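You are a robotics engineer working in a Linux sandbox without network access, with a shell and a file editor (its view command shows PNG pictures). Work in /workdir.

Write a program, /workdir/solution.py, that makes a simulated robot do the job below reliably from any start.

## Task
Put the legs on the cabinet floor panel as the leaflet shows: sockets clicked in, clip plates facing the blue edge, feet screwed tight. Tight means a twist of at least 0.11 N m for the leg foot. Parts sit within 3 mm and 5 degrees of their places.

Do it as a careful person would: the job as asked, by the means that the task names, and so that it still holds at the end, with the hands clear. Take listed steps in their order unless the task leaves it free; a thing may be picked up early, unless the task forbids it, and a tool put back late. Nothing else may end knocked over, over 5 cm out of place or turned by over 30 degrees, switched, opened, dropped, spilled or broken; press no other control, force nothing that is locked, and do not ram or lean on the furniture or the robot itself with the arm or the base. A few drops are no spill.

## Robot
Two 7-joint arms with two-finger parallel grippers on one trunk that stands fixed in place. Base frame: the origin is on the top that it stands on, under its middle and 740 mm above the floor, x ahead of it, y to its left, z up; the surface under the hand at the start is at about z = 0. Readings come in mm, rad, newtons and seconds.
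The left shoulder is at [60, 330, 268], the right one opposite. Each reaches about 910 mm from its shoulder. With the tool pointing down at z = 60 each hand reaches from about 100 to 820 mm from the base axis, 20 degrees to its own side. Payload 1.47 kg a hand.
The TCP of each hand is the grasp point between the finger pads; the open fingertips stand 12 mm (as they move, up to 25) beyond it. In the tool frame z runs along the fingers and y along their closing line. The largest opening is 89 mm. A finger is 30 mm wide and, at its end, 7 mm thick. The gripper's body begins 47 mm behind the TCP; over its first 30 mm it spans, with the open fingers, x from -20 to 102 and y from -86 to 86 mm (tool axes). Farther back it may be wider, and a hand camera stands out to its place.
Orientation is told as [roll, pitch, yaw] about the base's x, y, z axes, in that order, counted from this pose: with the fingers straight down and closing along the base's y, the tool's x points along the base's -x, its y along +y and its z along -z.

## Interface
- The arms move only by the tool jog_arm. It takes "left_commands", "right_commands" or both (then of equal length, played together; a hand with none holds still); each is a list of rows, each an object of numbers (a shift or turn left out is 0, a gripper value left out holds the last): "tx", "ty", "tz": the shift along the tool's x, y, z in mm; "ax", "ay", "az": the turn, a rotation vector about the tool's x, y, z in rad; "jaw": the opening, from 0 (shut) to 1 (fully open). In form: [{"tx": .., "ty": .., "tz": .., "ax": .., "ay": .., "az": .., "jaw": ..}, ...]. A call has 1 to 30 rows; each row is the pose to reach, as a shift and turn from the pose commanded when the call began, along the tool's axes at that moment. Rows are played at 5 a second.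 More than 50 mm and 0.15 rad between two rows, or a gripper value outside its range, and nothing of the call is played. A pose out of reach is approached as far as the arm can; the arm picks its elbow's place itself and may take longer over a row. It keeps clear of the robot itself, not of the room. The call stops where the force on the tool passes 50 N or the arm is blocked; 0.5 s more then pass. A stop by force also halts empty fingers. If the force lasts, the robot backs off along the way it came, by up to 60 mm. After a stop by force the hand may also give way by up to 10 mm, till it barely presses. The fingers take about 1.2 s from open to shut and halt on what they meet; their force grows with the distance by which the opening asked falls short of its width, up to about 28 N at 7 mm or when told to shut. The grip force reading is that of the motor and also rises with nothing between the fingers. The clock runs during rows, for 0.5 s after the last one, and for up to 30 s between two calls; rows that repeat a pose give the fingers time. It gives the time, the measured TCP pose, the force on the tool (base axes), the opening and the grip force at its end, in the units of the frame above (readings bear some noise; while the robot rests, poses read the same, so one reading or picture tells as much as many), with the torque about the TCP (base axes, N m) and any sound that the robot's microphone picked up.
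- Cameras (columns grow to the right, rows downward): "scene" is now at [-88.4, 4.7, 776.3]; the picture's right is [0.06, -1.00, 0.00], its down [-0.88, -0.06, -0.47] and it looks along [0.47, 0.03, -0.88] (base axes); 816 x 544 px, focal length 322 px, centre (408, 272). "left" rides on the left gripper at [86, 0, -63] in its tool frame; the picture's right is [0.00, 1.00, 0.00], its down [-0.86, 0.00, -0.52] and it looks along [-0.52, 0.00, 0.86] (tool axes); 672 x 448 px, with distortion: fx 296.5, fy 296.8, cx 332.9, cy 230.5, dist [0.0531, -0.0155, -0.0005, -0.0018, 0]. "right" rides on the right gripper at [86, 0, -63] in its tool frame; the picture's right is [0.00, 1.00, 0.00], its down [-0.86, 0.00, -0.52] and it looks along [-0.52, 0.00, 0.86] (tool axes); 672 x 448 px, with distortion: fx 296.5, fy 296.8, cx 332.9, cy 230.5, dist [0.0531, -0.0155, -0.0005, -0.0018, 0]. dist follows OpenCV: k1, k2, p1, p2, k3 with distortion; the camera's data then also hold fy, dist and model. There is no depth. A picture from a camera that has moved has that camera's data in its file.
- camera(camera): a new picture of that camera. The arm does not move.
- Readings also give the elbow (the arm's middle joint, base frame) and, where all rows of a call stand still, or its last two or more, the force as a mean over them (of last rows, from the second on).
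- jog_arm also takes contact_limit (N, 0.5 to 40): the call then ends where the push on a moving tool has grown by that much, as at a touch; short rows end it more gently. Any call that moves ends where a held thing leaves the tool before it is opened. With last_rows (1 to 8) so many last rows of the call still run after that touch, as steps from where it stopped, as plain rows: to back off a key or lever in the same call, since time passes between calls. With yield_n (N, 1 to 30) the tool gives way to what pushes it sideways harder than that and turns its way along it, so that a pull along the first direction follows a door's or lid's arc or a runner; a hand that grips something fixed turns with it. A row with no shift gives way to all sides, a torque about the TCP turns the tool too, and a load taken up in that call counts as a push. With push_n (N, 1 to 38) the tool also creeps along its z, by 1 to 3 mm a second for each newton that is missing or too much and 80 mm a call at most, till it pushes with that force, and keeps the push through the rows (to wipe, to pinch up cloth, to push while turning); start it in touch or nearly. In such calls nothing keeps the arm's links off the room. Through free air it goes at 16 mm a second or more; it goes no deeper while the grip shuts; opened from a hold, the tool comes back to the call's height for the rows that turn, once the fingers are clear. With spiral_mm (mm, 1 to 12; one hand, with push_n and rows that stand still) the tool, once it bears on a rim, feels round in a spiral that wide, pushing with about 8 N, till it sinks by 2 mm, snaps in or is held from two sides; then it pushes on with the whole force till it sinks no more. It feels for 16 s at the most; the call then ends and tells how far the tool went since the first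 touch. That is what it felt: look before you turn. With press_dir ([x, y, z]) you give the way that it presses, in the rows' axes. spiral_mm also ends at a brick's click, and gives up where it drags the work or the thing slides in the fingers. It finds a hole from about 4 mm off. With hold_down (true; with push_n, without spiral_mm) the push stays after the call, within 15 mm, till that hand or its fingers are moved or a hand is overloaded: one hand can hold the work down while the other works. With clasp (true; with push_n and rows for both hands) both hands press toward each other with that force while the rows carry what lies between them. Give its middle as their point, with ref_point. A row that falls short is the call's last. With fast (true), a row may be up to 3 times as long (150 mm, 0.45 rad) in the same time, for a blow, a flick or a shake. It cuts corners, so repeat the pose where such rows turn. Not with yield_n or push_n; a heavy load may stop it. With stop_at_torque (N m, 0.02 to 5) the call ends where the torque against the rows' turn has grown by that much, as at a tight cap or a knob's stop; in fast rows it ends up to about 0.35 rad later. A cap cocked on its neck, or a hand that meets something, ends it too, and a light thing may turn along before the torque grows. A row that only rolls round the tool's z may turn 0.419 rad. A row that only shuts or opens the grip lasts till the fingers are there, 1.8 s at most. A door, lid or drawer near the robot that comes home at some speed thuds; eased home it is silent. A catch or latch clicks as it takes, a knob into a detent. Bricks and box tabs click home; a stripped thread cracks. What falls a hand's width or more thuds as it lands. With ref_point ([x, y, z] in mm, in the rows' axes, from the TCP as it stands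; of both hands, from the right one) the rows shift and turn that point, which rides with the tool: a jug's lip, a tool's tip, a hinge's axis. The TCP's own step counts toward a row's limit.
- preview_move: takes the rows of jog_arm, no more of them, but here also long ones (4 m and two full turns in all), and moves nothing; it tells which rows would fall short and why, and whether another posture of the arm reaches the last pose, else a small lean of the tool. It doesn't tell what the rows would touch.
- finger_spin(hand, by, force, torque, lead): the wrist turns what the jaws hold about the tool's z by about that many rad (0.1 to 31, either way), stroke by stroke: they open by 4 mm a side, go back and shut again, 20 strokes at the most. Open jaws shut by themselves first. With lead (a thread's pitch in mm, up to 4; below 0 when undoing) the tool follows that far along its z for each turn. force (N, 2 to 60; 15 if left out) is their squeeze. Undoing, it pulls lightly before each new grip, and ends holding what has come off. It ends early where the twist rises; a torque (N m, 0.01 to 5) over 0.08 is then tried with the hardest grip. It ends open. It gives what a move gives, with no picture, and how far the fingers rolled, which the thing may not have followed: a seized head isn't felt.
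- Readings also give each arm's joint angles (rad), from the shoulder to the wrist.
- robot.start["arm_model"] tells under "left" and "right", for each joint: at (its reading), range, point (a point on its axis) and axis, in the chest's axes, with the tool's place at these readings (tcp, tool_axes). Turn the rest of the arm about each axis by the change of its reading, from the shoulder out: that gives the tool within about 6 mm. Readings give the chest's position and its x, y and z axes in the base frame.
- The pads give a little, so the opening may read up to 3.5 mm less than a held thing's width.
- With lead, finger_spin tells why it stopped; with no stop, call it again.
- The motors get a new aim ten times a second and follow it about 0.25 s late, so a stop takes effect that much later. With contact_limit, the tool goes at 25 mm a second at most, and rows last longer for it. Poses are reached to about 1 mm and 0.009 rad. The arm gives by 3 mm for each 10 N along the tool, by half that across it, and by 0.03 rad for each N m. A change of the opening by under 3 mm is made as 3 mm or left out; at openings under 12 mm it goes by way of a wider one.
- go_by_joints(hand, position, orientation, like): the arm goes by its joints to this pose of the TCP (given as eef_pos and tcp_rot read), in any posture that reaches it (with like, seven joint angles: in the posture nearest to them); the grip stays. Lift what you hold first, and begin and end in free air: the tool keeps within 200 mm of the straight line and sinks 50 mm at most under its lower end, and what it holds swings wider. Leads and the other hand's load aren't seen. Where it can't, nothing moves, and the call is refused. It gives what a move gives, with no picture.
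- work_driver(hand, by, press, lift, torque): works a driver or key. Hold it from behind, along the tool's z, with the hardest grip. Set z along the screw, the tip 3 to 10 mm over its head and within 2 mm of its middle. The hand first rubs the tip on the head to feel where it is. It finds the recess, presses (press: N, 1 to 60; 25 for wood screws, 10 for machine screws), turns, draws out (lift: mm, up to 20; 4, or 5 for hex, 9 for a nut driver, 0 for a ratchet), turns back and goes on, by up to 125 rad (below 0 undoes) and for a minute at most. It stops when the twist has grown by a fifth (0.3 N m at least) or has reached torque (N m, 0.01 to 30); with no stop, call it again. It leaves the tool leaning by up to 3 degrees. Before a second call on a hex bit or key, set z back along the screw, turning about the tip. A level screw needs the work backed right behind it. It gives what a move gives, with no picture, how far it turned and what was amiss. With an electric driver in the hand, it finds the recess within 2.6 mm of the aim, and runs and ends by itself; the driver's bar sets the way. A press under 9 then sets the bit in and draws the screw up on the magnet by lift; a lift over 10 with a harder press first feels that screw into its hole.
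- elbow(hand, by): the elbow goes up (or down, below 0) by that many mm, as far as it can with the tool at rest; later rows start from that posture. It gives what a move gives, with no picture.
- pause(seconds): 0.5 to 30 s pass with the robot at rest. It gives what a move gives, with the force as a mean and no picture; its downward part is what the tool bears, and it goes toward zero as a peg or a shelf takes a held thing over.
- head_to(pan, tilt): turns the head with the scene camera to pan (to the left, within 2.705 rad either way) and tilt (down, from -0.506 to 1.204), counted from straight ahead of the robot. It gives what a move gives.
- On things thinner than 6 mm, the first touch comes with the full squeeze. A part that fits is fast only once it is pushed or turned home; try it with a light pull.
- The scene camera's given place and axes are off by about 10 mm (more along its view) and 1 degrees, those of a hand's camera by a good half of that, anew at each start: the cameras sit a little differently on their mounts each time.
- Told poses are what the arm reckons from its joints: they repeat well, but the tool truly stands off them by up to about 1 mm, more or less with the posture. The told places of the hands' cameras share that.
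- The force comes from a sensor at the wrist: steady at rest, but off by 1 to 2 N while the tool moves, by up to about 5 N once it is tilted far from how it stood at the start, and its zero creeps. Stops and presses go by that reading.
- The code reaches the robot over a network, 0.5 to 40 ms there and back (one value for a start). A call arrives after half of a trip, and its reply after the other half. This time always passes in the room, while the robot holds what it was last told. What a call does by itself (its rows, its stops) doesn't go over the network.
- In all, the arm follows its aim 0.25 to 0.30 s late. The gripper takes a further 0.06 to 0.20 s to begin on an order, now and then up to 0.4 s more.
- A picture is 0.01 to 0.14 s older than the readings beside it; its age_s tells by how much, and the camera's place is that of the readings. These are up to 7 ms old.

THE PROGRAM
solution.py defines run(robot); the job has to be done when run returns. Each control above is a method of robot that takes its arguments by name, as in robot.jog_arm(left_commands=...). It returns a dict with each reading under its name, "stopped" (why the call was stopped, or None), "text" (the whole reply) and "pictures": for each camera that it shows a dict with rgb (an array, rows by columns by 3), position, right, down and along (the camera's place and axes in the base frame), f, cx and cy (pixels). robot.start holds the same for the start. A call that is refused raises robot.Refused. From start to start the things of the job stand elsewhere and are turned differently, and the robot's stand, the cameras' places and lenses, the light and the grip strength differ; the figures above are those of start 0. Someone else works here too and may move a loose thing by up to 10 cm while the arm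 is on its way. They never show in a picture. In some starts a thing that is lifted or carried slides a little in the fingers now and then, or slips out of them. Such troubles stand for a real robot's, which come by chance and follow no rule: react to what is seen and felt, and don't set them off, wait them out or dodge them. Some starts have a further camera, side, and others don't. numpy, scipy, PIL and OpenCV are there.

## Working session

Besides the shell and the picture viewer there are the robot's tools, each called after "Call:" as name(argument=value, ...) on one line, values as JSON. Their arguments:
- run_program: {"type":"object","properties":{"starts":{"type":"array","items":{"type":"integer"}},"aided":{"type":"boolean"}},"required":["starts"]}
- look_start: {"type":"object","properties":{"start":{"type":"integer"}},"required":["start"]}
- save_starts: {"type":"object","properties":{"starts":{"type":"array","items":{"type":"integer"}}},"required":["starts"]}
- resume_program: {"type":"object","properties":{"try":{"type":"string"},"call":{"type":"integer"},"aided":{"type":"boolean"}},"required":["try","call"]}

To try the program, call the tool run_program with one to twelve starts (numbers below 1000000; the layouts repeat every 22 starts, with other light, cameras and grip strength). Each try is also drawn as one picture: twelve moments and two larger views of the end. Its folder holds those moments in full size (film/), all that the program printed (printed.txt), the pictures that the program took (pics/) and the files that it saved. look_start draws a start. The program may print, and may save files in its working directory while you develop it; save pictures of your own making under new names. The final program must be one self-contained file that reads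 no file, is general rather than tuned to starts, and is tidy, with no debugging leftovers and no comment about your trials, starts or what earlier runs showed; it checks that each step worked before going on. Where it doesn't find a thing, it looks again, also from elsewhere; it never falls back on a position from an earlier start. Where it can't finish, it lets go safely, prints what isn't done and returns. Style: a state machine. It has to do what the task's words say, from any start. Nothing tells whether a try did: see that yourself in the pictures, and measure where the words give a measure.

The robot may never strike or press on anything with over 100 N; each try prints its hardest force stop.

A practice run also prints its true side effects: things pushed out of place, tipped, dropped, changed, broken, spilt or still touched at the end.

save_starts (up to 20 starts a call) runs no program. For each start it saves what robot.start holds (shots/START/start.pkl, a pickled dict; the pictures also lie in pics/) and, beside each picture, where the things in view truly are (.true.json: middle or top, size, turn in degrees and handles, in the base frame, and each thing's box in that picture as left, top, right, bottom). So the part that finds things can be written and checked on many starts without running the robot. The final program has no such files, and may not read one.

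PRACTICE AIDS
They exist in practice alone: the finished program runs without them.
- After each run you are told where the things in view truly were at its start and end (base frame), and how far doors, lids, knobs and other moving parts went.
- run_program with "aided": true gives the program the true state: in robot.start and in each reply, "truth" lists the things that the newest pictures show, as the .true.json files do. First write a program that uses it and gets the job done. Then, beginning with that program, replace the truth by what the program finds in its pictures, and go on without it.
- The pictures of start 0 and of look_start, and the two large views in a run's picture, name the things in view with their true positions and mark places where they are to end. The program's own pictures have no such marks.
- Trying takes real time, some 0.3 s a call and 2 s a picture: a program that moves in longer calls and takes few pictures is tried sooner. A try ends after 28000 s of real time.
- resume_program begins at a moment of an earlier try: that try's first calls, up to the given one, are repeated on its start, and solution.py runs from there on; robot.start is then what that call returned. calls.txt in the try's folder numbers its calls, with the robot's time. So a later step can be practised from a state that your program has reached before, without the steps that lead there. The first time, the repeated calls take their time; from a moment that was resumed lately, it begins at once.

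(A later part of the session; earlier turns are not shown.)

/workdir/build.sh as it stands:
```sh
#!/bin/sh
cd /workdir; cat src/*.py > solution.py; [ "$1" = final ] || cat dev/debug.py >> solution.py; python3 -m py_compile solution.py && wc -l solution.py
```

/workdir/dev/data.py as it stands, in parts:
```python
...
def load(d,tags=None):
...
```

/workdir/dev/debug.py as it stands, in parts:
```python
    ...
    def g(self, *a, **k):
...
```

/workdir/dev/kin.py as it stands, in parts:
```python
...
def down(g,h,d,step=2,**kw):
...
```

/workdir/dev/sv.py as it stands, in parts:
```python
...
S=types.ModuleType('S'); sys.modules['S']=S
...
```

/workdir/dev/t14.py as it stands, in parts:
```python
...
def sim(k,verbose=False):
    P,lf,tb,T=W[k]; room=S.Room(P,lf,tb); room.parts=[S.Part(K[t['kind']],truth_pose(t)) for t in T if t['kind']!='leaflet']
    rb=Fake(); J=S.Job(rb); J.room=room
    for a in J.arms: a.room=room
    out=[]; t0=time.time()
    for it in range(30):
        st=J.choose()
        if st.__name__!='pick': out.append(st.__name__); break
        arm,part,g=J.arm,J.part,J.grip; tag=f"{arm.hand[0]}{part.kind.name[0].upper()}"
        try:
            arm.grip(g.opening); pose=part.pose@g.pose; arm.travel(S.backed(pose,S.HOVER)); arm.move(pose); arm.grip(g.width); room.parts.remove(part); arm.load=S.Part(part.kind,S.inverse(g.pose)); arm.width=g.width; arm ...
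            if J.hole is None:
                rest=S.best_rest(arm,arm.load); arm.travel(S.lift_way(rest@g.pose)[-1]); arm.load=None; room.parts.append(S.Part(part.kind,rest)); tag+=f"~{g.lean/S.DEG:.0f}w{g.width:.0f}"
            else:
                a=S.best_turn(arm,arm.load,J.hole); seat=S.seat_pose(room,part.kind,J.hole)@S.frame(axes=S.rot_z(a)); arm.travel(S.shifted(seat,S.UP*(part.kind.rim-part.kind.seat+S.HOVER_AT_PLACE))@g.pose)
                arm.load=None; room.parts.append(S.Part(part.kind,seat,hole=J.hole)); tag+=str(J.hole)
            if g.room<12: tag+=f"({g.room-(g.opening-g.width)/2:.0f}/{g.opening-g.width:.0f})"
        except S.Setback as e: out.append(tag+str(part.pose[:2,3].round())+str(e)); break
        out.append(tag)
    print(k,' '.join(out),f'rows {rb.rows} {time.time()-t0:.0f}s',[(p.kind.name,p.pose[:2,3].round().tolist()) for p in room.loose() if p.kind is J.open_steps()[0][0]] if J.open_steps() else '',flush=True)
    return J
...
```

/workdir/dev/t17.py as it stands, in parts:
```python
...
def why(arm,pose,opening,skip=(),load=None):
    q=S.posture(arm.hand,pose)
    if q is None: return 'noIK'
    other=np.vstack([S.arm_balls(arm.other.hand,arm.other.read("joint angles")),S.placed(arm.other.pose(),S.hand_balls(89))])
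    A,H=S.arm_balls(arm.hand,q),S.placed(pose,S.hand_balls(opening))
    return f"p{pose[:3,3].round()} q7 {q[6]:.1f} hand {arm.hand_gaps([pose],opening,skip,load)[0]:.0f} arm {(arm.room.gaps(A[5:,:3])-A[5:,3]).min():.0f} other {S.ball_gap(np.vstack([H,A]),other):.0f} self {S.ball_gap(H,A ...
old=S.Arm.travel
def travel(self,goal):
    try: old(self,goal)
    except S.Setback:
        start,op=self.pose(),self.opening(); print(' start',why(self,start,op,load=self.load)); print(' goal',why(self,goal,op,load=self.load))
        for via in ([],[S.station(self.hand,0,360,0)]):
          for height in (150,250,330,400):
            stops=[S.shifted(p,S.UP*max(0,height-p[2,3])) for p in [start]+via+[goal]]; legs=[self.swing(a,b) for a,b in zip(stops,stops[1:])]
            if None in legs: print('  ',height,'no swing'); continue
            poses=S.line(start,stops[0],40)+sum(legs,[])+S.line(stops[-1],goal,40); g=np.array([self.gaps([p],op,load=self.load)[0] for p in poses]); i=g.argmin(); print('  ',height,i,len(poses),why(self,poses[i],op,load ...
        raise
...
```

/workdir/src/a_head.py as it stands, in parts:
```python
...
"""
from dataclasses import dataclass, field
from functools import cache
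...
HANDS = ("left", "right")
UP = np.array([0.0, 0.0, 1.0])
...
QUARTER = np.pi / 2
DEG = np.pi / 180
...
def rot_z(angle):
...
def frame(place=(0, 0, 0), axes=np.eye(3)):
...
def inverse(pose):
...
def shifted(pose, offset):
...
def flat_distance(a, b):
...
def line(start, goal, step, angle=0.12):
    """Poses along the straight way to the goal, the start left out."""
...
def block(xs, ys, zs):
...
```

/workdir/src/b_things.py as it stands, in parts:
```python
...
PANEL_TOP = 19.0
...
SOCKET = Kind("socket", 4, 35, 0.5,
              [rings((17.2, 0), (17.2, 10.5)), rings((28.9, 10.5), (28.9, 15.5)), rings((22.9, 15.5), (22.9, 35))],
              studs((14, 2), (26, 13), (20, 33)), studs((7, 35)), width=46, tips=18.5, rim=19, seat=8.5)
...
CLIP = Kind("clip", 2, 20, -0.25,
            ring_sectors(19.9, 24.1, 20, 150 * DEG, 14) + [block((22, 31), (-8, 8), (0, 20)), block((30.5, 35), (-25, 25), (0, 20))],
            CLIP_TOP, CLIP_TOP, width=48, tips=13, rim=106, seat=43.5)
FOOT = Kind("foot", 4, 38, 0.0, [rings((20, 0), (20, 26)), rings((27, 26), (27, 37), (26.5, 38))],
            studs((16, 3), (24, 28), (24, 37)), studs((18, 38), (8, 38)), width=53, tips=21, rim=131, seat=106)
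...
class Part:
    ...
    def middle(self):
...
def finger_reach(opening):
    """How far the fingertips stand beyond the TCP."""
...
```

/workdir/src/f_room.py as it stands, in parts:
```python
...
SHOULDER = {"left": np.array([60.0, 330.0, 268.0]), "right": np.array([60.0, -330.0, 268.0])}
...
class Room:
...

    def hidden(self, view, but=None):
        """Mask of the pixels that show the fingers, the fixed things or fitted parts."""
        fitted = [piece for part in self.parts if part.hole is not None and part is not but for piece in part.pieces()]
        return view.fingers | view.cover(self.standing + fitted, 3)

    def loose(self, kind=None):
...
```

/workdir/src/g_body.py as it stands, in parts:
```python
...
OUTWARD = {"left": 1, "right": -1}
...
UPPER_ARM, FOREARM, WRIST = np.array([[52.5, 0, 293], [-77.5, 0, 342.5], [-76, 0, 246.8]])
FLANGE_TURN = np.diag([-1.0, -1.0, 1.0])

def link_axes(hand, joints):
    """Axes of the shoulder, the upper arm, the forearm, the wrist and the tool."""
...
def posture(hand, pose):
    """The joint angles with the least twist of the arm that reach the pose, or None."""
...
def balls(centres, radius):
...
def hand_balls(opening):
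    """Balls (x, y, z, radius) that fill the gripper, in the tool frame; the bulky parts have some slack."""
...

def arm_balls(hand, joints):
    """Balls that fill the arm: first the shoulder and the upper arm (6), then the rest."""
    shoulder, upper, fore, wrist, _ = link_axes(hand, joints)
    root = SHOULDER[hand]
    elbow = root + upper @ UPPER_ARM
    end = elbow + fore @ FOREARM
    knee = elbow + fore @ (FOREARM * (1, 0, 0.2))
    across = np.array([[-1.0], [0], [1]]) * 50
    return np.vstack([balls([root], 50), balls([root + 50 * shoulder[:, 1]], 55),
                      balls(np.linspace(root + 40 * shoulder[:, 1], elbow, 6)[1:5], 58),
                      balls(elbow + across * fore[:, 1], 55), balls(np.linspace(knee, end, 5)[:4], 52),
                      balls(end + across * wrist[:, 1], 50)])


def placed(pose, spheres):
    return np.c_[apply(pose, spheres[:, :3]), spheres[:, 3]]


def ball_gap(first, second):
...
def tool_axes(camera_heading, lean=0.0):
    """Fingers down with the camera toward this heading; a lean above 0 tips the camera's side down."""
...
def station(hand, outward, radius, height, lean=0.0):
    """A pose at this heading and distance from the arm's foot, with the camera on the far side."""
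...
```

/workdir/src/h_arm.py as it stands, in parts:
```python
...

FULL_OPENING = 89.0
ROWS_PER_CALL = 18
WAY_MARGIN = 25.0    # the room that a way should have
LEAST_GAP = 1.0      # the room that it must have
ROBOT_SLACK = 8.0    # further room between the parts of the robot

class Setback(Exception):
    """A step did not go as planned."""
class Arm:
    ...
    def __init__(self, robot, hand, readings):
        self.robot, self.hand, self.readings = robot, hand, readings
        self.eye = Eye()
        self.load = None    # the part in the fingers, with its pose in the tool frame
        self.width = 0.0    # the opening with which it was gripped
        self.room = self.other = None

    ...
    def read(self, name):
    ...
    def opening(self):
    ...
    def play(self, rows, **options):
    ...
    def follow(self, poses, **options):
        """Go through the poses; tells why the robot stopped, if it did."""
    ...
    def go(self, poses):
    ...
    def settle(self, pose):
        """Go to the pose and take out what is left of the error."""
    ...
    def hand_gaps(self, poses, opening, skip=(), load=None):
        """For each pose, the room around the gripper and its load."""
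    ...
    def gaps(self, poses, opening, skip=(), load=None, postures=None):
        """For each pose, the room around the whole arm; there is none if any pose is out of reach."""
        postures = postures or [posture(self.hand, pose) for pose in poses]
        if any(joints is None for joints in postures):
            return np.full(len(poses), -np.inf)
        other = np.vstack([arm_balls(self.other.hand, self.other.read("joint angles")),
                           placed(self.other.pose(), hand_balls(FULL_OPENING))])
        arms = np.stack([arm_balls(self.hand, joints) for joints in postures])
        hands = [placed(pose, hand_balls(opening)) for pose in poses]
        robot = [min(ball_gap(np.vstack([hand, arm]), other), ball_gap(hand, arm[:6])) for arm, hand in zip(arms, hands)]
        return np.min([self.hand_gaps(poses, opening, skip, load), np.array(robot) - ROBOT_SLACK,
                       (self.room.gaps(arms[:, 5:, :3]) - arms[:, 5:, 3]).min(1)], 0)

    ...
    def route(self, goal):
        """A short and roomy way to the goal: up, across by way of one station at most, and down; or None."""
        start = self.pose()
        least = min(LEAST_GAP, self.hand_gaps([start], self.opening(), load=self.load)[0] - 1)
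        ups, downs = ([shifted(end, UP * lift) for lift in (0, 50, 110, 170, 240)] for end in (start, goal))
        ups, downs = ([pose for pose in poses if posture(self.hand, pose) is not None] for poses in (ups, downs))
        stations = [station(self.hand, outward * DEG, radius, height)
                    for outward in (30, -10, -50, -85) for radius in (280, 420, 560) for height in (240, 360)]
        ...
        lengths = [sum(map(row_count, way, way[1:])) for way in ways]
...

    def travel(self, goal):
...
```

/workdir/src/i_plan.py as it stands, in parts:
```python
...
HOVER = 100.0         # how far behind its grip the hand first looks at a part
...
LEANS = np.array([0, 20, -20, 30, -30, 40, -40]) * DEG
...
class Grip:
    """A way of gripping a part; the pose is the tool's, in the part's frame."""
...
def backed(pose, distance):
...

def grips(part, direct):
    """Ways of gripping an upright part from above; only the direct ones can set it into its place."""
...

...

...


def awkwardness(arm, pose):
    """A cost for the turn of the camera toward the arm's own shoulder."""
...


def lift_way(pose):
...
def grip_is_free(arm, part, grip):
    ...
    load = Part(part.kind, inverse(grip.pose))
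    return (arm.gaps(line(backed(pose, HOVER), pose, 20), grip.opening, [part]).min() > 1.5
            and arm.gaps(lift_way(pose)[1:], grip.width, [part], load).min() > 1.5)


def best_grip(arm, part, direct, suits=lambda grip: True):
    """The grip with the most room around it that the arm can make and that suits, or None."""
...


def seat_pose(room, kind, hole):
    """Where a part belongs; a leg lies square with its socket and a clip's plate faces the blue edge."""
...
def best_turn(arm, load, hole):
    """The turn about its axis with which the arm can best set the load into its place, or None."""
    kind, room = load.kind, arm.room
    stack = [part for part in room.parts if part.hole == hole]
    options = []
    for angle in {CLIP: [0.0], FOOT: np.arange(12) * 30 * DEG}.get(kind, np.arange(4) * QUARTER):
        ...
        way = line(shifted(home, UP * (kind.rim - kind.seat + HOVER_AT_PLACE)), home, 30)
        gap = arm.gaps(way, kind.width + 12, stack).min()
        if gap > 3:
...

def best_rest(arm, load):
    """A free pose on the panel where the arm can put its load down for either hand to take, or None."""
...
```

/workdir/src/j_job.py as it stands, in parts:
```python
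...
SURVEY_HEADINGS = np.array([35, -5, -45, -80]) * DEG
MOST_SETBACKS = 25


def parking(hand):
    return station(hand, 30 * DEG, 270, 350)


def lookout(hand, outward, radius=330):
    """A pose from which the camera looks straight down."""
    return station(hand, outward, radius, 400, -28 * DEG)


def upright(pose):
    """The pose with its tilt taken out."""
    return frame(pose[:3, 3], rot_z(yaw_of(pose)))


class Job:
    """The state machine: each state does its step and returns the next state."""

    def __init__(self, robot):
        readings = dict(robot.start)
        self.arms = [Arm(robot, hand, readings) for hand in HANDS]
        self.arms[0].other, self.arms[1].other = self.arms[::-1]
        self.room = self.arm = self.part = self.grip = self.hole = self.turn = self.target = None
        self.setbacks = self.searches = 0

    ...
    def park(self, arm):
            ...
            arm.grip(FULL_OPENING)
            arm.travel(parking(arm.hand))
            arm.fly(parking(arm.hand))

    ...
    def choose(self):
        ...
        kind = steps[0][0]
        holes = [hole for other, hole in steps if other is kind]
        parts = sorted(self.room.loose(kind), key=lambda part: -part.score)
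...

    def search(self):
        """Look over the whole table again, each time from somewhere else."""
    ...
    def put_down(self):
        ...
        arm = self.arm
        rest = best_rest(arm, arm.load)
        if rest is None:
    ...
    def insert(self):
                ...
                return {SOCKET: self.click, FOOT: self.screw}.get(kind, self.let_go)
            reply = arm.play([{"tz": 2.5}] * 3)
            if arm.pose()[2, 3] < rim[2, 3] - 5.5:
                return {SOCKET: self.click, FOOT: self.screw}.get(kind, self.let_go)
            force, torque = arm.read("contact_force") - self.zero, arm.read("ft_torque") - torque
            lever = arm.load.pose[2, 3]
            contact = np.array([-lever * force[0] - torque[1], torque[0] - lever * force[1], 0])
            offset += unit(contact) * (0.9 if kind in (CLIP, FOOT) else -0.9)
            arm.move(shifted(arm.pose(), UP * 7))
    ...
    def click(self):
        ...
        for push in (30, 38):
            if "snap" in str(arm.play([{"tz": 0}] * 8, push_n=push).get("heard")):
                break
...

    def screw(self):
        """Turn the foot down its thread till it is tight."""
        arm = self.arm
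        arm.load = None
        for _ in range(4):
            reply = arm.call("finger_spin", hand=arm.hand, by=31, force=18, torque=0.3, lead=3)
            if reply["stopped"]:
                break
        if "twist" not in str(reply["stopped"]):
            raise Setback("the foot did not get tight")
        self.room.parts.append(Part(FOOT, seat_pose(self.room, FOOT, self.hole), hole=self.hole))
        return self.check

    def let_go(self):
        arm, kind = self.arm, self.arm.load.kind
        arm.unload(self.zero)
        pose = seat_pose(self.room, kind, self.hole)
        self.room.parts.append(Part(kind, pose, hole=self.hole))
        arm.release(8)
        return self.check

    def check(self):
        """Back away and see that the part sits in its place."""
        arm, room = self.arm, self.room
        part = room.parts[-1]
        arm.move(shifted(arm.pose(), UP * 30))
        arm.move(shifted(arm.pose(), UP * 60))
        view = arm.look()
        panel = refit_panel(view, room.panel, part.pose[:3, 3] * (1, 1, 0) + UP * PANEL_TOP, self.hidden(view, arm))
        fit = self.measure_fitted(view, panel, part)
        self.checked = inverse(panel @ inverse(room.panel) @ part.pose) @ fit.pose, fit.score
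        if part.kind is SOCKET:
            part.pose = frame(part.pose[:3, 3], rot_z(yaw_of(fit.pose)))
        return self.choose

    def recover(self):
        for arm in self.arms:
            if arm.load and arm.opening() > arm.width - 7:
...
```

```bash
cd /workdir; python3 - <<'E'
def sub(f,a,b):
    s=open(f).read(); assert s.count(a)==1,(f,a,s.count(a)); open(f,'w').write(s.replace(a,b))
s=open('src/g_body.py').read()
i,j=s.index('def arm_balls'),s.index('def placed')
s=s[:i]+'''def arm_balls(hand, joints):
    """Balls that fill the arm: first the column and the shoulder (6), then the upper arm (4), then the rest."""
    shoulder, upper, fore, wrist, _ = link_axes(hand, joints)
    root = SHOULDER[hand]
    elbow = root + upper @ UPPER_ARM
    knee, end = elbow + fore @ (FOREARM * (1, 0, 0.2)), elbow + fore @ FOREARM
    inner = root - 62 * OUTWARD[hand] * shoulder[:, 1]
    outward = OUTWARD[hand] * np.array([[-20.0], [20], [60]])
    return np.vstack([balls(np.linspace(root - 230 * UP, root, 5), 48), balls([inner], 50),
                      balls(np.linspace(inner, elbow, 6)[1:5], 55), balls(elbow + outward * fore[:, 1], 55),
                      balls(np.linspace(knee, end, 5)[:4], 52), balls(end + 0.7 * outward * wrist[:, 1], 50)])


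'''+s[j:]
s=s.rstrip()+'''


def parking(hand):
    return station(hand, 30 * DEG, 270, 350)


def lookout(hand, outward, radius=330):
    """A pose from which the camera looks straight down."""
    return station(hand, outward, radius, 400, -28 * DEG)


@cache
def parked_balls(hand):
    pose = parking(hand)
    return np.vstack([arm_balls(hand, posture(hand, pose)), placed(pose, hand_balls(FULL_OPENING))])


'''
s=s.replace('FLANGE_TURN = np','FULL_OPENING = 89.0\nFLANGE_TURN = np')
open('src/g_body.py','w').write(s)
sub('src/h_arm.py','FULL_OPENING = 89.0\n','')
sub('src/h_arm.py','ROBOT_SLACK = 8.0 ','ROBOT_SLACK = 14.0')
sub('src/h_arm.py','''        other = np.vstack([arm_balls(self.other.hand, self.other.read("joint angles")),
                           placed(self.other.pose(), hand_balls(FULL_OPENING))])
''','''        other = parked_balls(HANDS[1 - HANDS.index(self.hand)])
''')
sub('src/h_arm.py','the room around the whole arm; there is none if any pose is out of reach."""','the room around the arm, the other one being parked; none if any pose is out of reach."""')
sub('src/h_arm.py','ball_gap(hand, arm[:6])','ball_gap(hand, arm[:10])')
sub('src/h_arm.py','arms[:, 5:, :3]) - arms[:, 5:, 3]','arms[:, 9:, :3]) - arms[:, 9:, 3]')
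sub('src/h_arm.py','self.room = self.other = None','self.room = None')
sub('src/h_arm.py','self.hand_gaps([start], self.opening(), load=self.load)[0] - 1)','self.gaps([start], self.opening(), (), self.load, [self.read("joint angles")])[0] - 1)')

s=open('src/i_plan.py').read()
i,j=s.index('def grips('),s.index('def awkwardness')
s=s[:i]+'''def grip_from_above(kind, closing, lean=0.0, middle=0.0, width=None):
    """The two grips that close along this heading, around a point that far from the part's axis."""
    width = width or kind.width
    tips = max(kind.tips, (17.5 if kind is SOCKET else 3.5) + 15 * abs(np.sin(lean)))
    place = rot_z(closing) @ (middle, 0, tips)
    return [Grip(backed(frame(place, tool_axes(closing + side, lean)), finger_reach(width)), width, lean)
            for side in (QUARTER, -QUARTER)]


def grips_across(kind, leans):
    """Grips across an upright part, with which it can be set into its place."""
    closings = QUARTER + np.arange(-16, 17, 8) * DEG if kind is CLIP else np.arange(0, 180, 10) * DEG
    return [grip for closing in closings for lean in leans for grip in grip_from_above(kind, closing, lean)]


def any_grips(kind):
    """All grips on an upright part; a clip can also be taken by its wall, with one finger inside."""
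    walls = [(0, 24, 22)] + [(side * angle * DEG, 18.6, 11) for side in (1, -1) for angle in (70, 80, 90)]
    return grips_across(kind, LEANS) + [grip for closing, middle, width in (walls if kind is CLIP else [])
                                        for grip in grip_from_above(kind, closing, 0.0, middle, width)]


'''+s[j:]
i,j=s.index('def best_grip('),s.index('def seat_pose')
s=s[:i]+'''def best_grip(arm, part, ways, suits=lambda grip: True):
    """Of these grips, the one with the most room around it that the arm can make and that suits, or None."""
    if flat_distance(part.middle(), SHOULDER[arm.hand]) > 850:
        return None
    options = []
    for width in {grip.width for grip in ways}:
        alike = [grip for grip in ways if grip.width == width]
        for slack in (14, 7):
            gaps = arm.hand_gaps([part.pose @ grip.pose for grip in alike], width + slack, [part])
            options += [replace(grip, opening=width + slack, room=min(gap, 10) + slack / 2)
                        for grip, gap in zip(alike, gaps) if gap > 1.5]
    options.sort(key=lambda grip: awkwardness(arm, part.pose @ grip.pose) + 8 * abs(grip.lean) - grip.room
                 + 3 * (grip.width != part.kind.width))
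    return next((grip for grip in options if posture(arm.hand, part.pose @ grip.pose) is not None
                 and grip_is_free(arm, part, grip) and suits(grip)), None)


'''+s[j:]
s=s.replace('''def best_rest(''','''def servers(arms, kind, hole):
    """The arms that can set a part into this place, each with its lean; upright hands if there are any."""
    for lean in (0, 30 * DEG, 40 * DEG, 20 * DEG):
        loads = [Part(kind, inverse(grip.pose)) for closing in np.array([90] if kind is CLIP else [0, 30, 60]) * DEG
                 for grip in grip_from_above(kind, closing, lean)]
        able = [(arm, lean) for arm in arms if any(best_turn(arm, load, hole) is not None for load in loads)]
        if able:
            return able
    return []


def best_rest(''')
open('src/i_plan.py','w').write(s)
sub('src/a_head.py','import dataclass, field','import dataclass, field, replace')

s=open('src/j_job.py').read()
i,j=s.index('def parking('),s.index('def upright(')
s=s[:i]+s[j:]
s=s.replace('        self.arms[0].other, self.arms[1].other = self.arms[::-1]\n','')
i,j=s.index('        holes = [hole for other'),s.index('    def search(self)')
s=s[:i]+'''        parts = sorted(self.room.loose(kind), key=lambda part: (part.pose[2, 3] < 10, -part.score))
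        able = {hole: servers(self.arms, kind, hole) for other, hole in steps if other is kind}
        options = [(hole, arm, lean) for hole in able for arm, lean in able[hole]]
        options.sort(key=lambda option: (len(able[option[0]]), option[1] is not self.arm,
                                         flat_distance(self.room.hole(option[0])[:3, 3], SHOULDER[option[1].hand])))
        for hole, arm, lean in options:
            for part in parts:
                grip = best_grip(arm, part, grips_across(kind, [lean]),
                                 lambda grip: best_turn(arm, Part(kind, inverse(grip.pose)), hole) is not None)
                if grip:
                    return self.begin(arm, part, grip, hole)
        for part in parts[::-1] if options and self.relays < MOST_RELAYS else []:
            for arm in sorted(self.arms, key=lambda arm: flat_distance(part.middle(), SHOULDER[arm.hand])):
                grip = best_grip(arm, part, any_grips(kind))
                if grip:
                    self.relays += 1
                    return self.begin(arm, part, grip, None)
        return self.search

    def begin(self, arm, part, grip, hole):
        if self.arm and self.arm is not arm:
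            self.park(self.arm)
        self.arm, self.part, self.grip, self.hole = arm, part, grip, hole
        return self.pick

'''+s[j:]
s=s.replace('self.setbacks = self.searches = 0','self.setbacks = self.searches = self.relays = 0').replace('MOST_SETBACKS = 25','MOST_SETBACKS = 25\nMOST_RELAYS = 24')
open('src/j_job.py','w').write(s)
sub('dev/t14.py',"tag+=str(J.hole)","tag+=str(J.hole)+(f'/{g.lean/S.DEG:.0f}' if g.lean else '')")
E
cd dev; (python3 t17.py 0 1 2 3 4 5 6 7 8 9 10 > a.txt &  python3 t17.py 11 12 13 14 15 16 17 18 19 20 21 > b.txt; wait); cat a.txt b.txt
```

```text
0 lS0 lS2 rS1 lS~20w46 lS3 lL0 lL2 lL1 rL~20w38 rL3 rC1 lC0 lF0 rF1 rF~20w53 rF3 lF~20w53 lF2 finish rows 944 7s 
1 rS1 rS3 rS0 lS2 lL0 lL2 lL1 rL3 rC1(4/14) rC~20w48 rC0 rF1 lF0 lF2 rF~20w53 rF3 finish rows 879 8s 
2 lS0 lS2 lS1 rS3 rL1 rL3 lL0 lL2 rC1 rC~0w11 rC0 lF0 rF~20w53 rF1 lF~20w53 lF2 rF~20w53 rF3 finish rows 958 15s 
3 lS0 lS2 lS1 lS3 lL0 lL2 lL1 lL3 lC0 rC1 rF1 rF3 rF~20w53 rF0 lF~20w53 lF2 finish rows 853 6s 
4 rS1 rS3 rS0 rS2 rL1 rL3 rL0 lL2 lC0 lC1 lF0 lF2 rF~20w53 rF1 rF~20w53 rF3 finish rows 770 6s 
5 rS0 rS1 rS3 lS2 rL0 rL1 lL2 lL~20w38 lL3 lC1 lC~20w48 rC0 rF1 rF3 lF0 lF2 finish rows 1002 12s 
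6 rS1 rS3 rS0 lS2 lL0 lL2 lL1 rL3 rC~20w48 rC1 lC~30w48 lC0 lF0 lF2(2/14) lF1 rF3 finish rows 835 7s 
7 lS0 lS2 lS1 lS~20w46 lS3 lL0 lL2 rL1 rL3 lC0 rC~30w48 rC1 rF1(4/14) rF3 lF0 rF~20w53 rF2 finish rows 1001 8s 
11 lS0/30 lS2 lS1 lS3 lL0/30 lL2 lL1 rL~20w38 rL3 lC1 search rows 645 7s [('clip', [159.0, 393.0])]
12 lS0 lS2 rS1 lS~20w46 lS3 lL0 lL2 rL1 rL~20w38 rL3 rC1 lC0 rF1 lF~20w53 lF0 rF~-30w53 rF3 lF~30w53 lF2 finish rows 1045 17s 
13 rS0 rS1 rS2 rS3 rL0 rL1 rL2 rL~20w38 rL3 rC0 lC~-20w48 lC1 rF0 rF1 rF2 rF~20w53 rF3 finish rows 1007 10s 
14 rS0 rS1 lS2 lS3 rL0 lL2 rL~20w38 rL1 lL~20w38 lL3 rC0 lC~30w48 lC1 lF0 lF2 lF1 rF~20w53 rF3 finish rows 1032 9s 
15 rS1 rS3 rS0 rS2 rL1 lL0 lL2 rL~20w38 rL3 rC~0w11 rC1 lC~30w48 lC0 lF0 lF2 rF1 rF~20w53 rF3 finish rows 815 7s 
16 rS0 rS1 lS2 lS~20w46 lS3 rL0 lL2 rL~20w38 rL1 lL~20w38 lL3 rC~0w11 rC1 search rows 816 9s [('clip', [106.0, 206.0])]
17 lS0 rS1 rS3 lS~20w46 lS2 lL0 lL2 lL1 rL3 lC0 lC1 lF0 rF1 rF~20w53 rF3 lF~20w53 lF2 finish rows 927 13s 
18 lS0/30 lS2 rS~20w46 rS1 lS~20w46 lS3 lL0/30 lL2 lL1 rL~20w38 rL3 rC1 search rows 710 9s [('clip', [229.0, 419.0])]
19 lS0 lS2 lS1 rS~20w46 rS3 rL1 rL3 lL0 lL2 rC~30w48 rC1 search rows 567 4s [('clip', [71.0, 225.0])]
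20 rS1 rS3 rS~20w46 rS0 lS~20w46 lS2 lL0 lL2 rL1 rL3 rC1 rC~20w48 rC0 rF1 rF3 rF0 lF2 finish rows 859 8s 
21 lS0 lS2 rS1 rS3 rL1 rL3 rL0 lL2 lC0 rC~20w48 rC1 rF1 rF3 lF0 lF~30w53 lF2 finish rows 842 6s Traceback (most recent call last):
  File "/workdir/dev/t17.py", line 10, in travel
    try: old(self,goal)
         ~~~^^^^^^^^^^^
  File "solution.py", line 1007, in travel
    class Grip:
    
S.Setback: the right arm has no free way

During handling of the above exception, another exception occurred:

Traceback (most recent call last):
  File "/workdir/dev/t17.py", line 21, in <module>
    for k in [int(a) for a in sys.argv[1:]]: sim(k)
                                             ~~~^^^
  File "/workdir/dev/t14.py", line 36, in sim
    arm.grip(g.opening); pose=part.pose@g.pose; arm.travel(S.backed(pose,S.HOVER)); arm.move(pose); arm.grip(g.width); room.parts.remove(part); arm.load=S.Part(part.kind,S.inverse(g.pose)); arm.width=g.width; arm.go(S.lift_way(pose))
                                                ~~~~~~~~~~^^^^^^^^^^^^^^^^^^^^^^^^
  File "/workdir/dev/t17.py", line 12, in travel
    start,op=self.pose(),self.opening(); print(' start',why(self,start,op,load=self.load)); print(' goal',why(self,goal,op,load=self.load))
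                                                        ~~~^^^^^^^^^^^^^^^^^^^^^^^^^^^^^^
  File "/workdir/dev/t17.py", line 5, in why
    other=np.vstack([S.arm_balls(arm.other.hand,arm.other.read("joint angles")),S.placed(arm.other.pose(),S.hand_balls(89))])
                                 ^^^^^^^^^
AttributeError: 'Arm' object has no attribute 'other'
```

```bash
cd /workdir; python3 - <<'E'
def sub(f,a,b):
    s=open(f).read(); assert s.count(a)==1,(f,a,s.count(a)); open(f,'w').write(s.replace(a,b))
sub('dev/t17.py','''other=np.vstack([S.arm_balls(arm.other.hand,arm.other.read("joint angles")),S.placed(arm.other.pose(),S.hand_balls(89))])''','''other=S.parked_balls('left' if arm.hand=='right' else 'right')''')
sub('dev/t17.py','A[5:,:3])-A[5:,3]','A[9:,:3])-A[9:,3]')
sub('dev/t17.py','H,A[:6]','H,A[:10]')
s=open('dev/t17.py').read(); i,j=s.index("        for via in"),s.index("        raise"); open('dev/t17.py','w').write(s[:i]+s[j:])
s=open('src/i_plan.py').read()
i,j=s.index('def any_grips('),s.index('def awkwardness')
s=s[:i]+'''def any_grips(kind):
    """All grips on an upright part; a clip can also be taken lengthwise, or by its wall with one finger inside."""
    ways = grips_across(kind, LEANS)
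    if kind is CLIP:
        ways += [grip for lean in LEANS for grip in grip_from_above(kind, 0, lean, 7, 56)]
        walls = [(0, 24, 22)] + [(side * angle * DEG, 18.6, 11) for side in (1, -1) for angle in (70, 80, 90)]
        ways += [grip for closing, middle, width in walls for grip in grip_from_above(kind, closing, 0, middle, width)]
    return ways


'''+s[j:]
s=s.replace("np.array([90] if kind is CLIP else [0, 30, 60])","np.array([90, 74, 106] if kind is CLIP else [0, 30, 60])")
open('src/i_plan.py','w').write(s)
E
cd dev; (python3 t17.py 8 9 10 11 > a.txt &  python3 t17.py 16 18 19 > b.txt; wait); cat a.txt b.txt
```

```text
 start p[ 294. -465.  350.] q7 0.0 hand 48 arm 127 other 366 self 212
 goal p[ 226. -419.  128.] q7 0.5 hand 1 arm 36 other 368 self 102
8 lS0 lS2 lS1 rS~20w46 rS3 rL1 lL0 lL2 rL~20w38 rL3 lC0 rC[ 214. -378.]the right arm has no free way rows 609 7s [('clip', [214.0, -378.0])]
9 lS0 lS2 rS1 rS~20w46 rS3 rL1 rL3 rL0 lL~20w38 lL2 lC0(2/7) lC1 lF0 rF1 lF~20w53 lF2 rF~20w53 rF3 finish rows 975 13s 
10 lS0 rS1 rS3 lS~20w46 lS2 lL0 lL2 lL1 rL3 lC0 rC~20w56 rC1 rF1 rF3 lF0 lF2 finish rows 809 6s 
11 lS0/30 lS2 lS1 lS3 lL0/30 lL2 lL1 rL~20w38 rL3 lC1 lC~40w48(2/7) lC~0w48 lC~0w48 lC~0w48 lC~0w48 lC~0w48 lC~0w48 lC~0w48 lC~0w48 lC~0w48 lC~0w48 lC~0w48 lC~0w48 lC~0w48 lC~0w48 lC~0w48 lC~0w48 lC~0w48 lC~0w48 lC~0w48 rows 1066 15s [('clip', [260.0, 169.0])]
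16 rS0 rS1 lS2 lS~20w46 lS3 rL0 lL2 rL~20w38 rL1 lL~20w38 lL3 rC~0w11 rC0 lC~20w48 lC1 lF0 lF2 lF1 rF~20w53 rF3 finish rows 1187 12s 
18 lS0/30 lS2 rS~20w46 rS1 lS~20w46 lS3 lL0/30 lL2 lL1 rL~20w38 rL3 rC1 lC0/30 lF0/30 lF2 rF1 rF~20w53 rF3 finish rows 1064 15s 
19 lS0 lS2 lS1 rS~20w46 rS3 rL1 rL3 lL0 lL2 rC~20w56 rC1 lC~30w56 lC0 lF0 lF2 lF1 rF3 finish rows 906 6s 
```

```bash
cd /workdir; python3 - <<'E'
def sub(f,a,b):
    s=open(f).read(); assert s.count(a)==1,(f,a,s.count(a)); open(f,'w').write(s.replace(a,b))
sub('src/i_plan.py','arm.gaps(line(backed(pose, HOVER), pose, 20), grip.opening','arm.gaps([pose] + line(pose, backed(pose, HOVER), 20), grip.opening')
s=open('src/i_plan.py').read()
s=s[:s.index('def best_rest(')]+'''def direct_way(openings, parts):
    """The first way of taking one of the parts straight to a place: arm, part, grip and hole; or None."""
    for hole, arm, lean in openings:
        for part in parts:
            grip = best_grip(arm, part, grips_across(part.kind, [lean]),
                             lambda grip: best_turn(arm, Part(part.kind, inverse(grip.pose)), hole) is not None)
            if grip:
                return arm, part, grip, hole
    return None


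def best_rest(arm, load, openings):
    """A free pose on the panel where the arm can put its load down, if possible to be taken on from there; or None."""
    room, free = arm.room, []
    for place in sorted(block((0, -40, 35, -85), (0, -45, 45, -80, 80), (PANEL_TOP,)), key=np.linalg.norm):
        rests = [room.panel @ frame(place, rot_z(angle)) for angle in np.arange(0, 360, 15) * DEG]
        if any(part.gaps(rests[0][None, :3, 3] + UP * 10)[0] < 50 for part in room.parts):
            continue
        for rest in sorted(rests, key=lambda rest: awkwardness(arm, rest @ inverse(load.pose))):
            home = rest @ inverse(load.pose)
            if arm.gaps([home] + lift_way(home), arm.width + 16).min() > 2:
                free.append(rest)
                if len(free) < 60 and direct_way(openings, [Part(load.kind, rest)]):
                    return rest
                if load.kind is not CLIP:
                    break
    return free[0] if free else None


'''
open('src/i_plan.py','w').write(s)
s=open('src/j_job.py').read()
i,j=s.index('        able = {hole: servers'),s.index('        for part in parts[::-1]')
s=s[:i]+'''        able = {hole: servers(self.arms, kind, hole) for other, hole in steps if other is kind}
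        self.openings = [(hole, arm, lean) for hole in able for arm, lean in able[hole]]
        self.openings.sort(key=lambda option: (len(able[option[0]]), option[1] is not self.arm,
                                               flat_distance(self.room.hole(option[0])[:3, 3], SHOULDER[option[1].hand])))
        way = direct_way(self.openings, parts)
        if way:
            return self.begin(*way)
'''+s[j:]
s=s.replace('if options and self.relays','if self.openings and self.relays').replace('best_rest(arm, arm.load)','best_rest(arm, arm.load, self.openings)')
open('src/j_job.py','w').write(s)
sub('dev/t14.py','S.best_rest(arm,arm.load)','S.best_rest(arm,arm.load,J.openings)')
E
cd dev; (python3 t17.py 0 1 2 3 4 5 6 7 8 9 10 > a.txt &  python3 t17.py 11 12 13 14 15 16 17 18 19 20 21 > b.txt; wait); cat a.txt b.txt
```

```text
0 lS0 lS2 rS1 lS~20w46 lS3 lL0 lL2 lL1 rL~20w38 rL3 rC1 lC0 lF0 rF1 rF~20w53 rF3 lF~20w53 lF2 finish rows 944 7s 
1 rS1 rS3 rS0 lS2 lL0 lL2 lL1 rL3 rC1(4/14) rC~20w48 rC0 rF1 lF0 lF2 rF~20w53 rF3 finish rows 879 8s 
2 lS0 lS2 lS1 rS3 rL1 rL3 lL0 lL2 rC1 rC~0w11 rC0 lF0 rF~20w53 rF1 lF~20w53 lF2 rF~20w53 rF3 finish rows 958 15s 
3 lS0 lS2 lS1 lS3 lL0 lL2 lL1 lL3 lC0 rC1 rF1 rF3 rF~20w53 rF0 lF~20w53 lF2 finish rows 853 6s 
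4 rS1 rS3 rS0 rS2 rL1 rL3 rL0 lL2 lC0 lC1 lF0 lF2 rF~20w53 rF1 rF~20w53 rF3 finish rows 770 7s 
5 rS0 rS1 rS3 lS2 rL0 rL1 lL2 lL~20w38 lL3 lC1 lC~20w48 rC0 rF1 rF3 lF0 lF2 finish rows 1003 12s 
6 rS1 rS3 rS0 lS2 lL0 lL2 lL1 rL3 rC~20w48 rC1 lC~30w48 lC0 lF0 lF2(2/14) lF1 rF3 finish rows 864 6s 
7 lS0 lS2 lS1 lS~20w46 lS3 lL0 lL2 rL1 rL3 lC0 rC~30w48 rC1 rF1(4/14) rF3 lF0 rF~20w53 rF2 finish rows 1011 8s 
8 lS0 lS2 lS1 rS~20w46 rS3 rL1 lL0 lL2 rL~20w38 rL3 lC0 rC~-20w48 rC1 rF1 rF3 rF0 rF~20w53 rF2 finish rows 997 10s 
9 lS0 lS2 rS1 rS~20w46 rS3 rL1 rL3 rL0 lL~20w38 lL2 lC0(2/7) lC1 lF0 rF1 lF~20w53 lF2 rF~20w53 rF3 finish rows 975 15s 
10 lS0 rS1 rS3 lS~20w46 lS2 lL0 lL2 lL1 rL3 lC0 rC~20w56 rC1 rF1 rF3 lF0 lF2 finish rows 809 6s 
11 lS0/30 lS2 lS1 lS3 lL0/30 lL2 lL1 rL~20w38 rL3 lC1 lC~40w48(2/7) lC0/30 lF2 lF0/30 lF1 lF~30w53 lF3 finish rows 1038 14s 
12 lS0 lS2 rS1 lS~20w46 lS3 lL0 lL2 rL1 rL~20w38 rL3 rC1 lC0 rF1 lF~20w53 lF0 rF~-30w53 rF3 lF~30w53 lF2 finish rows 1045 18s 
13 rS0 rS1 rS2 rS3 rL0 rL1 rL2 rL~20w38 rL3 rC0 lC~-20w48 lC1 rF0 rF1 rF2 rF~20w53 rF3 finish rows 1007 11s 
14 rS0 rS1 lS2 lS3 rL0 lL2 rL~20w38 rL1 lL~20w38 lL3 rC0 lC~20w56 lC1 lF0 lF2 lF1 rF~20w53 rF3 finish rows 1057 10s 
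15 rS1 rS3 rS0 rS2 rL1 lL0 lL2 rL~20w38 rL3 rC~0w11 rC1 lC~30w48 lC0 lF0 lF2 rF1 rF~20w53 rF3 finish rows 815 8s 
16 rS0 rS1 lS2 lS~20w46 lS3 rL0 lL2 rL~20w38 rL1 lL~20w38 lL3 rC~0w11 rC0 lC~20w48 lC1 lF0 lF2 lF1 rF~20w53 rF3 finish rows 1187 13s 
17 lS0 rS1 rS3 lS~20w46 lS2 lL0 lL2 lL1 rL3 lC0 lC1 lF0 rF1 rF~20w53 rF3 lF~20w53 lF2 finish rows 927 13s 
18 lS0/30 lS2 rS~20w46 rS1 lS~20w46 lS3 lL0/30 lL2 lL1 rL~20w38 rL3 rC1 lC0/30 lF0/30 lF2 rF1 rF~20w53 rF3 finish rows 1064 16s 
19 lS0 lS2 lS1 rS~20w46 rS3 rL1 rL3 lL0 lL2 rC~20w56 rC1 lC~30w56 lC0 lF0 lF2 lF1 rF3 finish rows 949 7s 
20 rS1 rS3 rS~20w46 rS0 lS~20w46 lS2 lL0 lL2 rL1 rL3 rC1 rC~20w48 rC0 rF1 rF3 rF0 lF2 finish rows 859 9s 
21 lS0 lS2 rS1 rS3 rL1 rL3 rL0 lL2 lC0 rC~20w48 rC1 rF1 rF3 lF0 lF~30w53 lF2 finish rows 842 6s 
```

```bash
cd /workdir; python3 - <<'E'
def sub(f,a,b):
    s=open(f).read(); assert s.count(a)==1,(f,a,s.count(a)); open(f,'w').write(s.replace(a,b))
f='src/j_job.py'
sub(f,'''            arm.travel(parking(arm.hand))
''','''            arm.travel(shifted(parking(arm.hand), -UP * 30))
''')
sub(f,'''            reply = arm.play([{"tz": 2.5}] * 3)
''','''            arm.follow([shifted(arm.pose(), -UP * 2.5)] * 3)
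''')
sub(f,'''            force, torque = arm.read("contact_force") - self.zero, arm.read("ft_torque") - torque
            lever = arm.load.pose[2, 3]
            contact = np.array([-lever * force[0] - torque[1], torque[0] - lever * force[1], 0])
''','''            lever = arm.pose()[:3, :3] @ arm.load.pose[:3, 3]
            torque = 1000 * (arm.read("ft_torque") - torque) - np.cross(lever, arm.read("contact_force") - self.zero)
            contact = np.cross(UP, torque)
''')
sub(f,'''arm.play([{"tz": 0}] * 8, push_n=push)''','''arm.play([{"tz": 0}] * 8, push_n=push, press_dir=(-arm.pose()[2, :3]).tolist())''')
s=open(f).read()
i,j=s.index('    def screw(self)'),s.index('    def let_go(self)')
s=s[:i]+'''    def screw(self):
        """Turn the foot down its thread, stroke by stroke, till it is tight."""
        arm, start = self.arm, self.arm.pose()
        axis, opening = (start @ arm.load.pose)[:3, 3], arm.width + 12

        def turned(angle, depth):
            return frame(axis - UP * depth, rot_z(angle)) @ frame(-axis) @ start

        def limit(sign):
            angle = 0
            while abs(angle) < 150 * DEG and arm.gaps([turned(angle + sign * STROKE_STEP, depth) for depth in (0, 10)], opening,
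                                                      self.room.stack(self.hole)).min() > 4:
                angle += sign * STROKE_STEP
            return angle

        first, last = limit(1), limit(-1)
        last = max(last, first - 180 * DEG) if first < 120 * DEG else max(last, -60 * DEG)
        arm.load, angle, depth = None, 0.0, 0.0
        while depth < 20:
            slack = arm.read("ft_torque")[2]
            angles = np.arange(angle, last - 0.01, -STROKE_STEP)
            stopped = arm.follow([turned(a, depth + (angle - a) * THREAD_LEAD) for a in angles], stop_at_torque=TIGHTENING)
            twist = arm.read("ft_torque")[2] - slack
            depth = start[2, 3] - arm.pose()[2, 3]
            arm.grip(opening)
            if stopped:
                break
            arm.go([turned(a, depth) for a in np.arange(last, first + 0.01, STROKE_STEP)])
            arm.settle(turned(first, depth))
            arm.grip(0)
            angle = first
        if not stopped or twist < TIGHT:
            raise Setback("the foot did not get tight")
        self.room.parts.append(Part(FOOT, seat_pose(self.room, FOOT, self.hole), hole=self.hole))
        return self.check

'''+s[j:]
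s=s.replace('MOST_SETBACKS = 25','STROKE_STEP = 7.5 * DEG\nTHREAD_LEAD = 3 / (2 * np.pi)   # per rad\nTIGHTENING, TIGHT = 0.3, 0.2    # N m: the twist at which a stroke ends, and the least that counts as tight\nMOST_SETBACKS = 25')
open(f,'w').write(s)
sub('src/f_room.py','''    def hidden(self''','''    def stack(self, hole):
        return [part for part in self.parts if part.hole == hole]

    def hidden(self''')
sub('src/i_plan.py','''    stack = [part for part in room.parts if part.hole == hole]
''','')
sub('src/i_plan.py','kind.width + 12, stack)','kind.width + 12, room.stack(hole))')
E
./build.sh
```

```text
1574 solution.py
```

Call:
run_program(starts=[0,1,4])

```text
start 0: the program ran to its end; ended at 1113 s after 758 calls; force stops 0; side effects: none; picture: runs/023_start0/film.png
truly, at the start (base frame, mm): cabinet leg middle [295.0, 476.0, 52.0], turned -79.0 degrees; toe kick clip middle [551.0, 410.0, 10.0], turned 154.0 degrees; cabinet leg middle [443.0, -160.0, 52.0], turned -157.0 degrees; toe kick clip middle [394.0, -287.0, 10.0], turned 160.0 degrees; cabinet leg middle [418.0, 347.0, 52.0], turned 95.0 degrees; cabinet leg middle [64.0, -204.0, 52.0], turned 142.0 degrees; leg socket middle [432.0, 455.0, 18.0], turned 167.0 degrees; leg foot middle [162.0, 393.0, 19.0], turned 163.0 degrees; leg socket middle [198.0, -167.0, 18.0], turned -1.0 degrees; leg foot middle [236.0, -417.0, 19.0], turned -14.0 degrees; leg socket middle [185.0, 304.0, 18.0], turned 169.0 degrees; leg foot middle [451.0, 577.0, 19.0], turned -92.0 degrees; leg socket middle [549.0, -232.0, 18.0], turned 60.0 degrees; leg foot middle [502.0, -388.0, 19.0], turned -55.0 degrees; leaflet middle [601.0, 108.0, 133.0], turned -90.0 degrees
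truly, at the end (base frame, mm): cabinet leg middle [275.0, 210.0, 78.0], turned -178.0 degrees; toe kick clip middle [269.0, 212.0, 53.0], turned -108.0 degrees; cabinet leg middle [275.0, -70.0, 78.0], turned -91.0 degrees; toe kick clip middle [269.0, -70.0, 53.0], turned -90.0 degrees; cabinet leg middle [445.0, 210.0, 78.0], turned 1.0 degrees; cabinet leg middle [445.0, -70.0, 78.0], turned 180.0 degrees; leg socket middle [445.0, 210.0, 26.0], turned 1.0 degrees; leg foot middle [162.0, 393.0, 19.0], turned 163.0 degrees; leg socket middle [275.0, 210.0, 26.0], turned 90.0 degrees; leg foot middle [275.0, -70.0, 125.0], turned 77.0 degrees; leg socket middle [445.0, -70.0, 26.0], turned -90.0 degrees; leg foot middle [275.0, 210.0, 133.0], turned 112.0 degrees; leg socket middle [275.0, -70.0, 26.0], turned 90.0 degrees; leg foot middle [502.0, -388.0, 19.0], turned -55.0 degrees
Setback: the right arm did not arrive: stopped in row 18 (right hand): the arm was blocked (forearm on something outside); the commanded pose is now the measured one
Setback: the foot did not get tight
Setback: the foot did not get tight
Not done: foot 1, foot 2, foot 3, foot 4

start 1: the program ran to its end; ended at 1314 s after 885 calls; force stops 0; side effects: none; picture: runs/023_start1/film.png
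truly, at the start (base frame, mm): cabinet leg middle [664.0, 284.0, 52.0], turned 77.0 degrees; toe kick clip middle [346.0, 225.0, 10.0], turned -126.0 degrees; cabinet leg middle [596.0, -390.0, 52.0], turned -171.0 degrees; toe kick clip middle [208.0, -335.0, 10.0], turned 29.0 degrees; cabinet leg middle [434.0, 341.0, 52.0], turned 38.0 degrees; cabinet leg middle [194.0, -201.0, 52.0], turned 124.0 degrees; leg socket middle [416.0, 451.0, 18.0], turned 175.0 degrees; leg foot middle [295.0, 417.0, 19.0], turned 61.0 degrees; leg socket middle [379.0, -520.0, 18.0], turned -82.0 degrees; leg foot middle [113.0, -462.0, 19.0], turned 52.0 degrees; leg socket middle [173.0, 161.0, 18.0], turned 132.0 degrees; leg foot middle [560.0, 229.0, 19.0], turned 61.0 degrees; leg socket middle [307.0, -344.0, 18.0], turned 94.0 degrees; leg foot middle [470.0, -405.0, 19.0], turned 23.0 degrees; leaflet middle [621.0, -69.0, 133.0], turned -94.0 degrees
truly, at the end (base frame, mm): cabinet leg middle [275.0, 110.0, 78.0], turned 88.0 degrees; toe kick clip middle [268.0, -170.0, 53.0], turned -91.0 degrees; cabinet leg middle [445.0, -170.0, 78.0], turned -92.0 degrees; toe kick clip middle [269.0, 109.0, 53.0], turned -76.0 degrees; cabinet leg middle [275.0, -170.0, 78.0], turned 89.0 degrees; cabinet leg middle [445.0, 110.0, 78.0], turned 90.0 degrees; leg socket middle [445.0, 110.0, 26.0], turned 90.0 degrees; leg foot middle [275.0, 110.0, 125.0], turned -1.0 degrees; leg socket middle [445.0, -170.0, 26.0], turned -92.0 degrees; leg foot middle [275.0, -170.0, 125.0], turned 172.0 degrees; leg socket middle [275.0, -170.0, 26.0], turned 90.0 degrees; leg foot middle [445.0, 110.0, 132.0], turned 73.0 degrees; leg socket middle [275.0, 110.0, 26.0], turned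 90.0 degrees; leg foot middle [470.0, -405.0, 19.0], turned 23.0 degrees
truly, parts that move: jack handle turns from 0 (shut) to 40 (open) degrees: -0 at the start, -0 to -0 on the way, -0 at the end
Setback: the right arm did not arrive: it fell short
Setback: the leg did not go in
Setback: the foot did not get tight
Not done: foot 3, foot 4

start 4: the program ran to its end; ended at 1056 s after 716 calls; force stops 0; side effects: legs socket1 is still touched; picture: runs/023_start4/film.png
truly, at the start (base frame, mm): cabinet leg middle [367.0, 271.0, 52.0], turned -121.0 degrees; toe kick clip middle [336.0, 466.0, 10.0], turned -141.0 degrees; cabinet leg middle [397.0, -464.0, 52.0], turned 175.0 degrees; toe kick clip middle [291.0, -284.0, 10.0], turned -164.0 degrees; cabinet leg middle [305.0, 339.0, 52.0], turned -41.0 degrees; cabinet leg middle [509.0, -455.0, 52.0], turned -110.0 degrees; leg socket middle [119.0, -8.0, 18.0], turned 58.0 degrees; leg foot middle [407.0, 379.0, 19.0], turned -91.0 degrees; leg socket middle [435.0, -264.0, 18.0], turned 67.0 degrees; leg socket middle [250.0, 215.0, 18.0], turned 15.0 degrees; leg foot middle [613.0, 293.0, 19.0], turned -84.0 degrees; leg socket middle [361.0, -375.0, 18.0], turned -160.0 degrees; leg foot middle [169.0, -212.0, 19.0], turned 50.0 degrees; leaflet middle [605.0, -55.0, 133.0], turned -91.0 degrees
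truly, at the end (base frame, mm): cabinet leg middle [367.0, 271.0, 52.0], turned -121.0 degrees; toe kick clip middle [336.0, 466.0, 10.0], turned -141.0 degrees; cabinet leg middle [397.0, -464.0, 52.0], turned 175.0 degrees; toe kick clip middle [291.0, -284.0, 10.0], turned -164.0 degrees; cabinet leg middle [305.0, 339.0, 52.0], turned -41.0 degrees; leg socket middle [275.0, -170.0, 26.0], turned -1.0 degrees; leg foot middle [407.0, 379.0, 19.0], turned -91.0 degrees; leg socket middle [443.0, 108.0, 73.0], turned -179.0 degrees; leg socket middle [275.0, 110.0, 26.0], turned -90.0 degrees; leg foot middle [613.0, 293.0, 19.0], turned -84.0 degrees; leg socket middle [445.0, -170.0, 26.0], turned 0.0 degrees; leg foot middle [169.0, -212.0, 19.0], turned 50.0 degrees; leaflet middle [605.0, -55.0, 133.0], turned -91.0 degrees
Setback: the socket did not go in
Setback: the right arm did not arrive: it fell short
Setback: the right arm did not arrive: it fell short
Setback: the right arm did not arrive: it fell short
Setback: the right arm did not arrive: it fell short
Setback: the right arm did not arrive: it fell short
Setback: the right arm did not arrive: it fell short
Setback: the right arm did not arrive: it fell short
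Setback: the right arm did not arrive: it fell short
Setback: the right arm did not arrive: it fell short
Setback: the right arm did not arrive: it fell short
Setback: the right arm did not arrive: it fell short
Setback: the right arm did not arrive: it fell short
Setback: the right arm did not arrive: it fell short
Setback: the right arm did not arrive: it fell short
Setback: the right arm did not arrive: it fell short
Setback: the right arm did not arrive: it fell short
Setback: the right arm did not arrive: it fell short
Setback: the right arm did not arrive: it fell short
Setback: the right arm did not arrive: it fell short
Setback: the right arm did not arrive: it fell short
Setback: the right arm did not arrive: it fell short
Setback: the right arm did not arrive: it fell short
Setback: the right arm did not arrive: it fell short
Setback: the right arm did not arrive: it fell short
Setback: the right arm did not arrive: it fell short
Not done: socket 3, leg 1, leg 2, leg 3, leg 4, clip 1, clip 2, foot 1, foot 2, foot 3, foot 4
```

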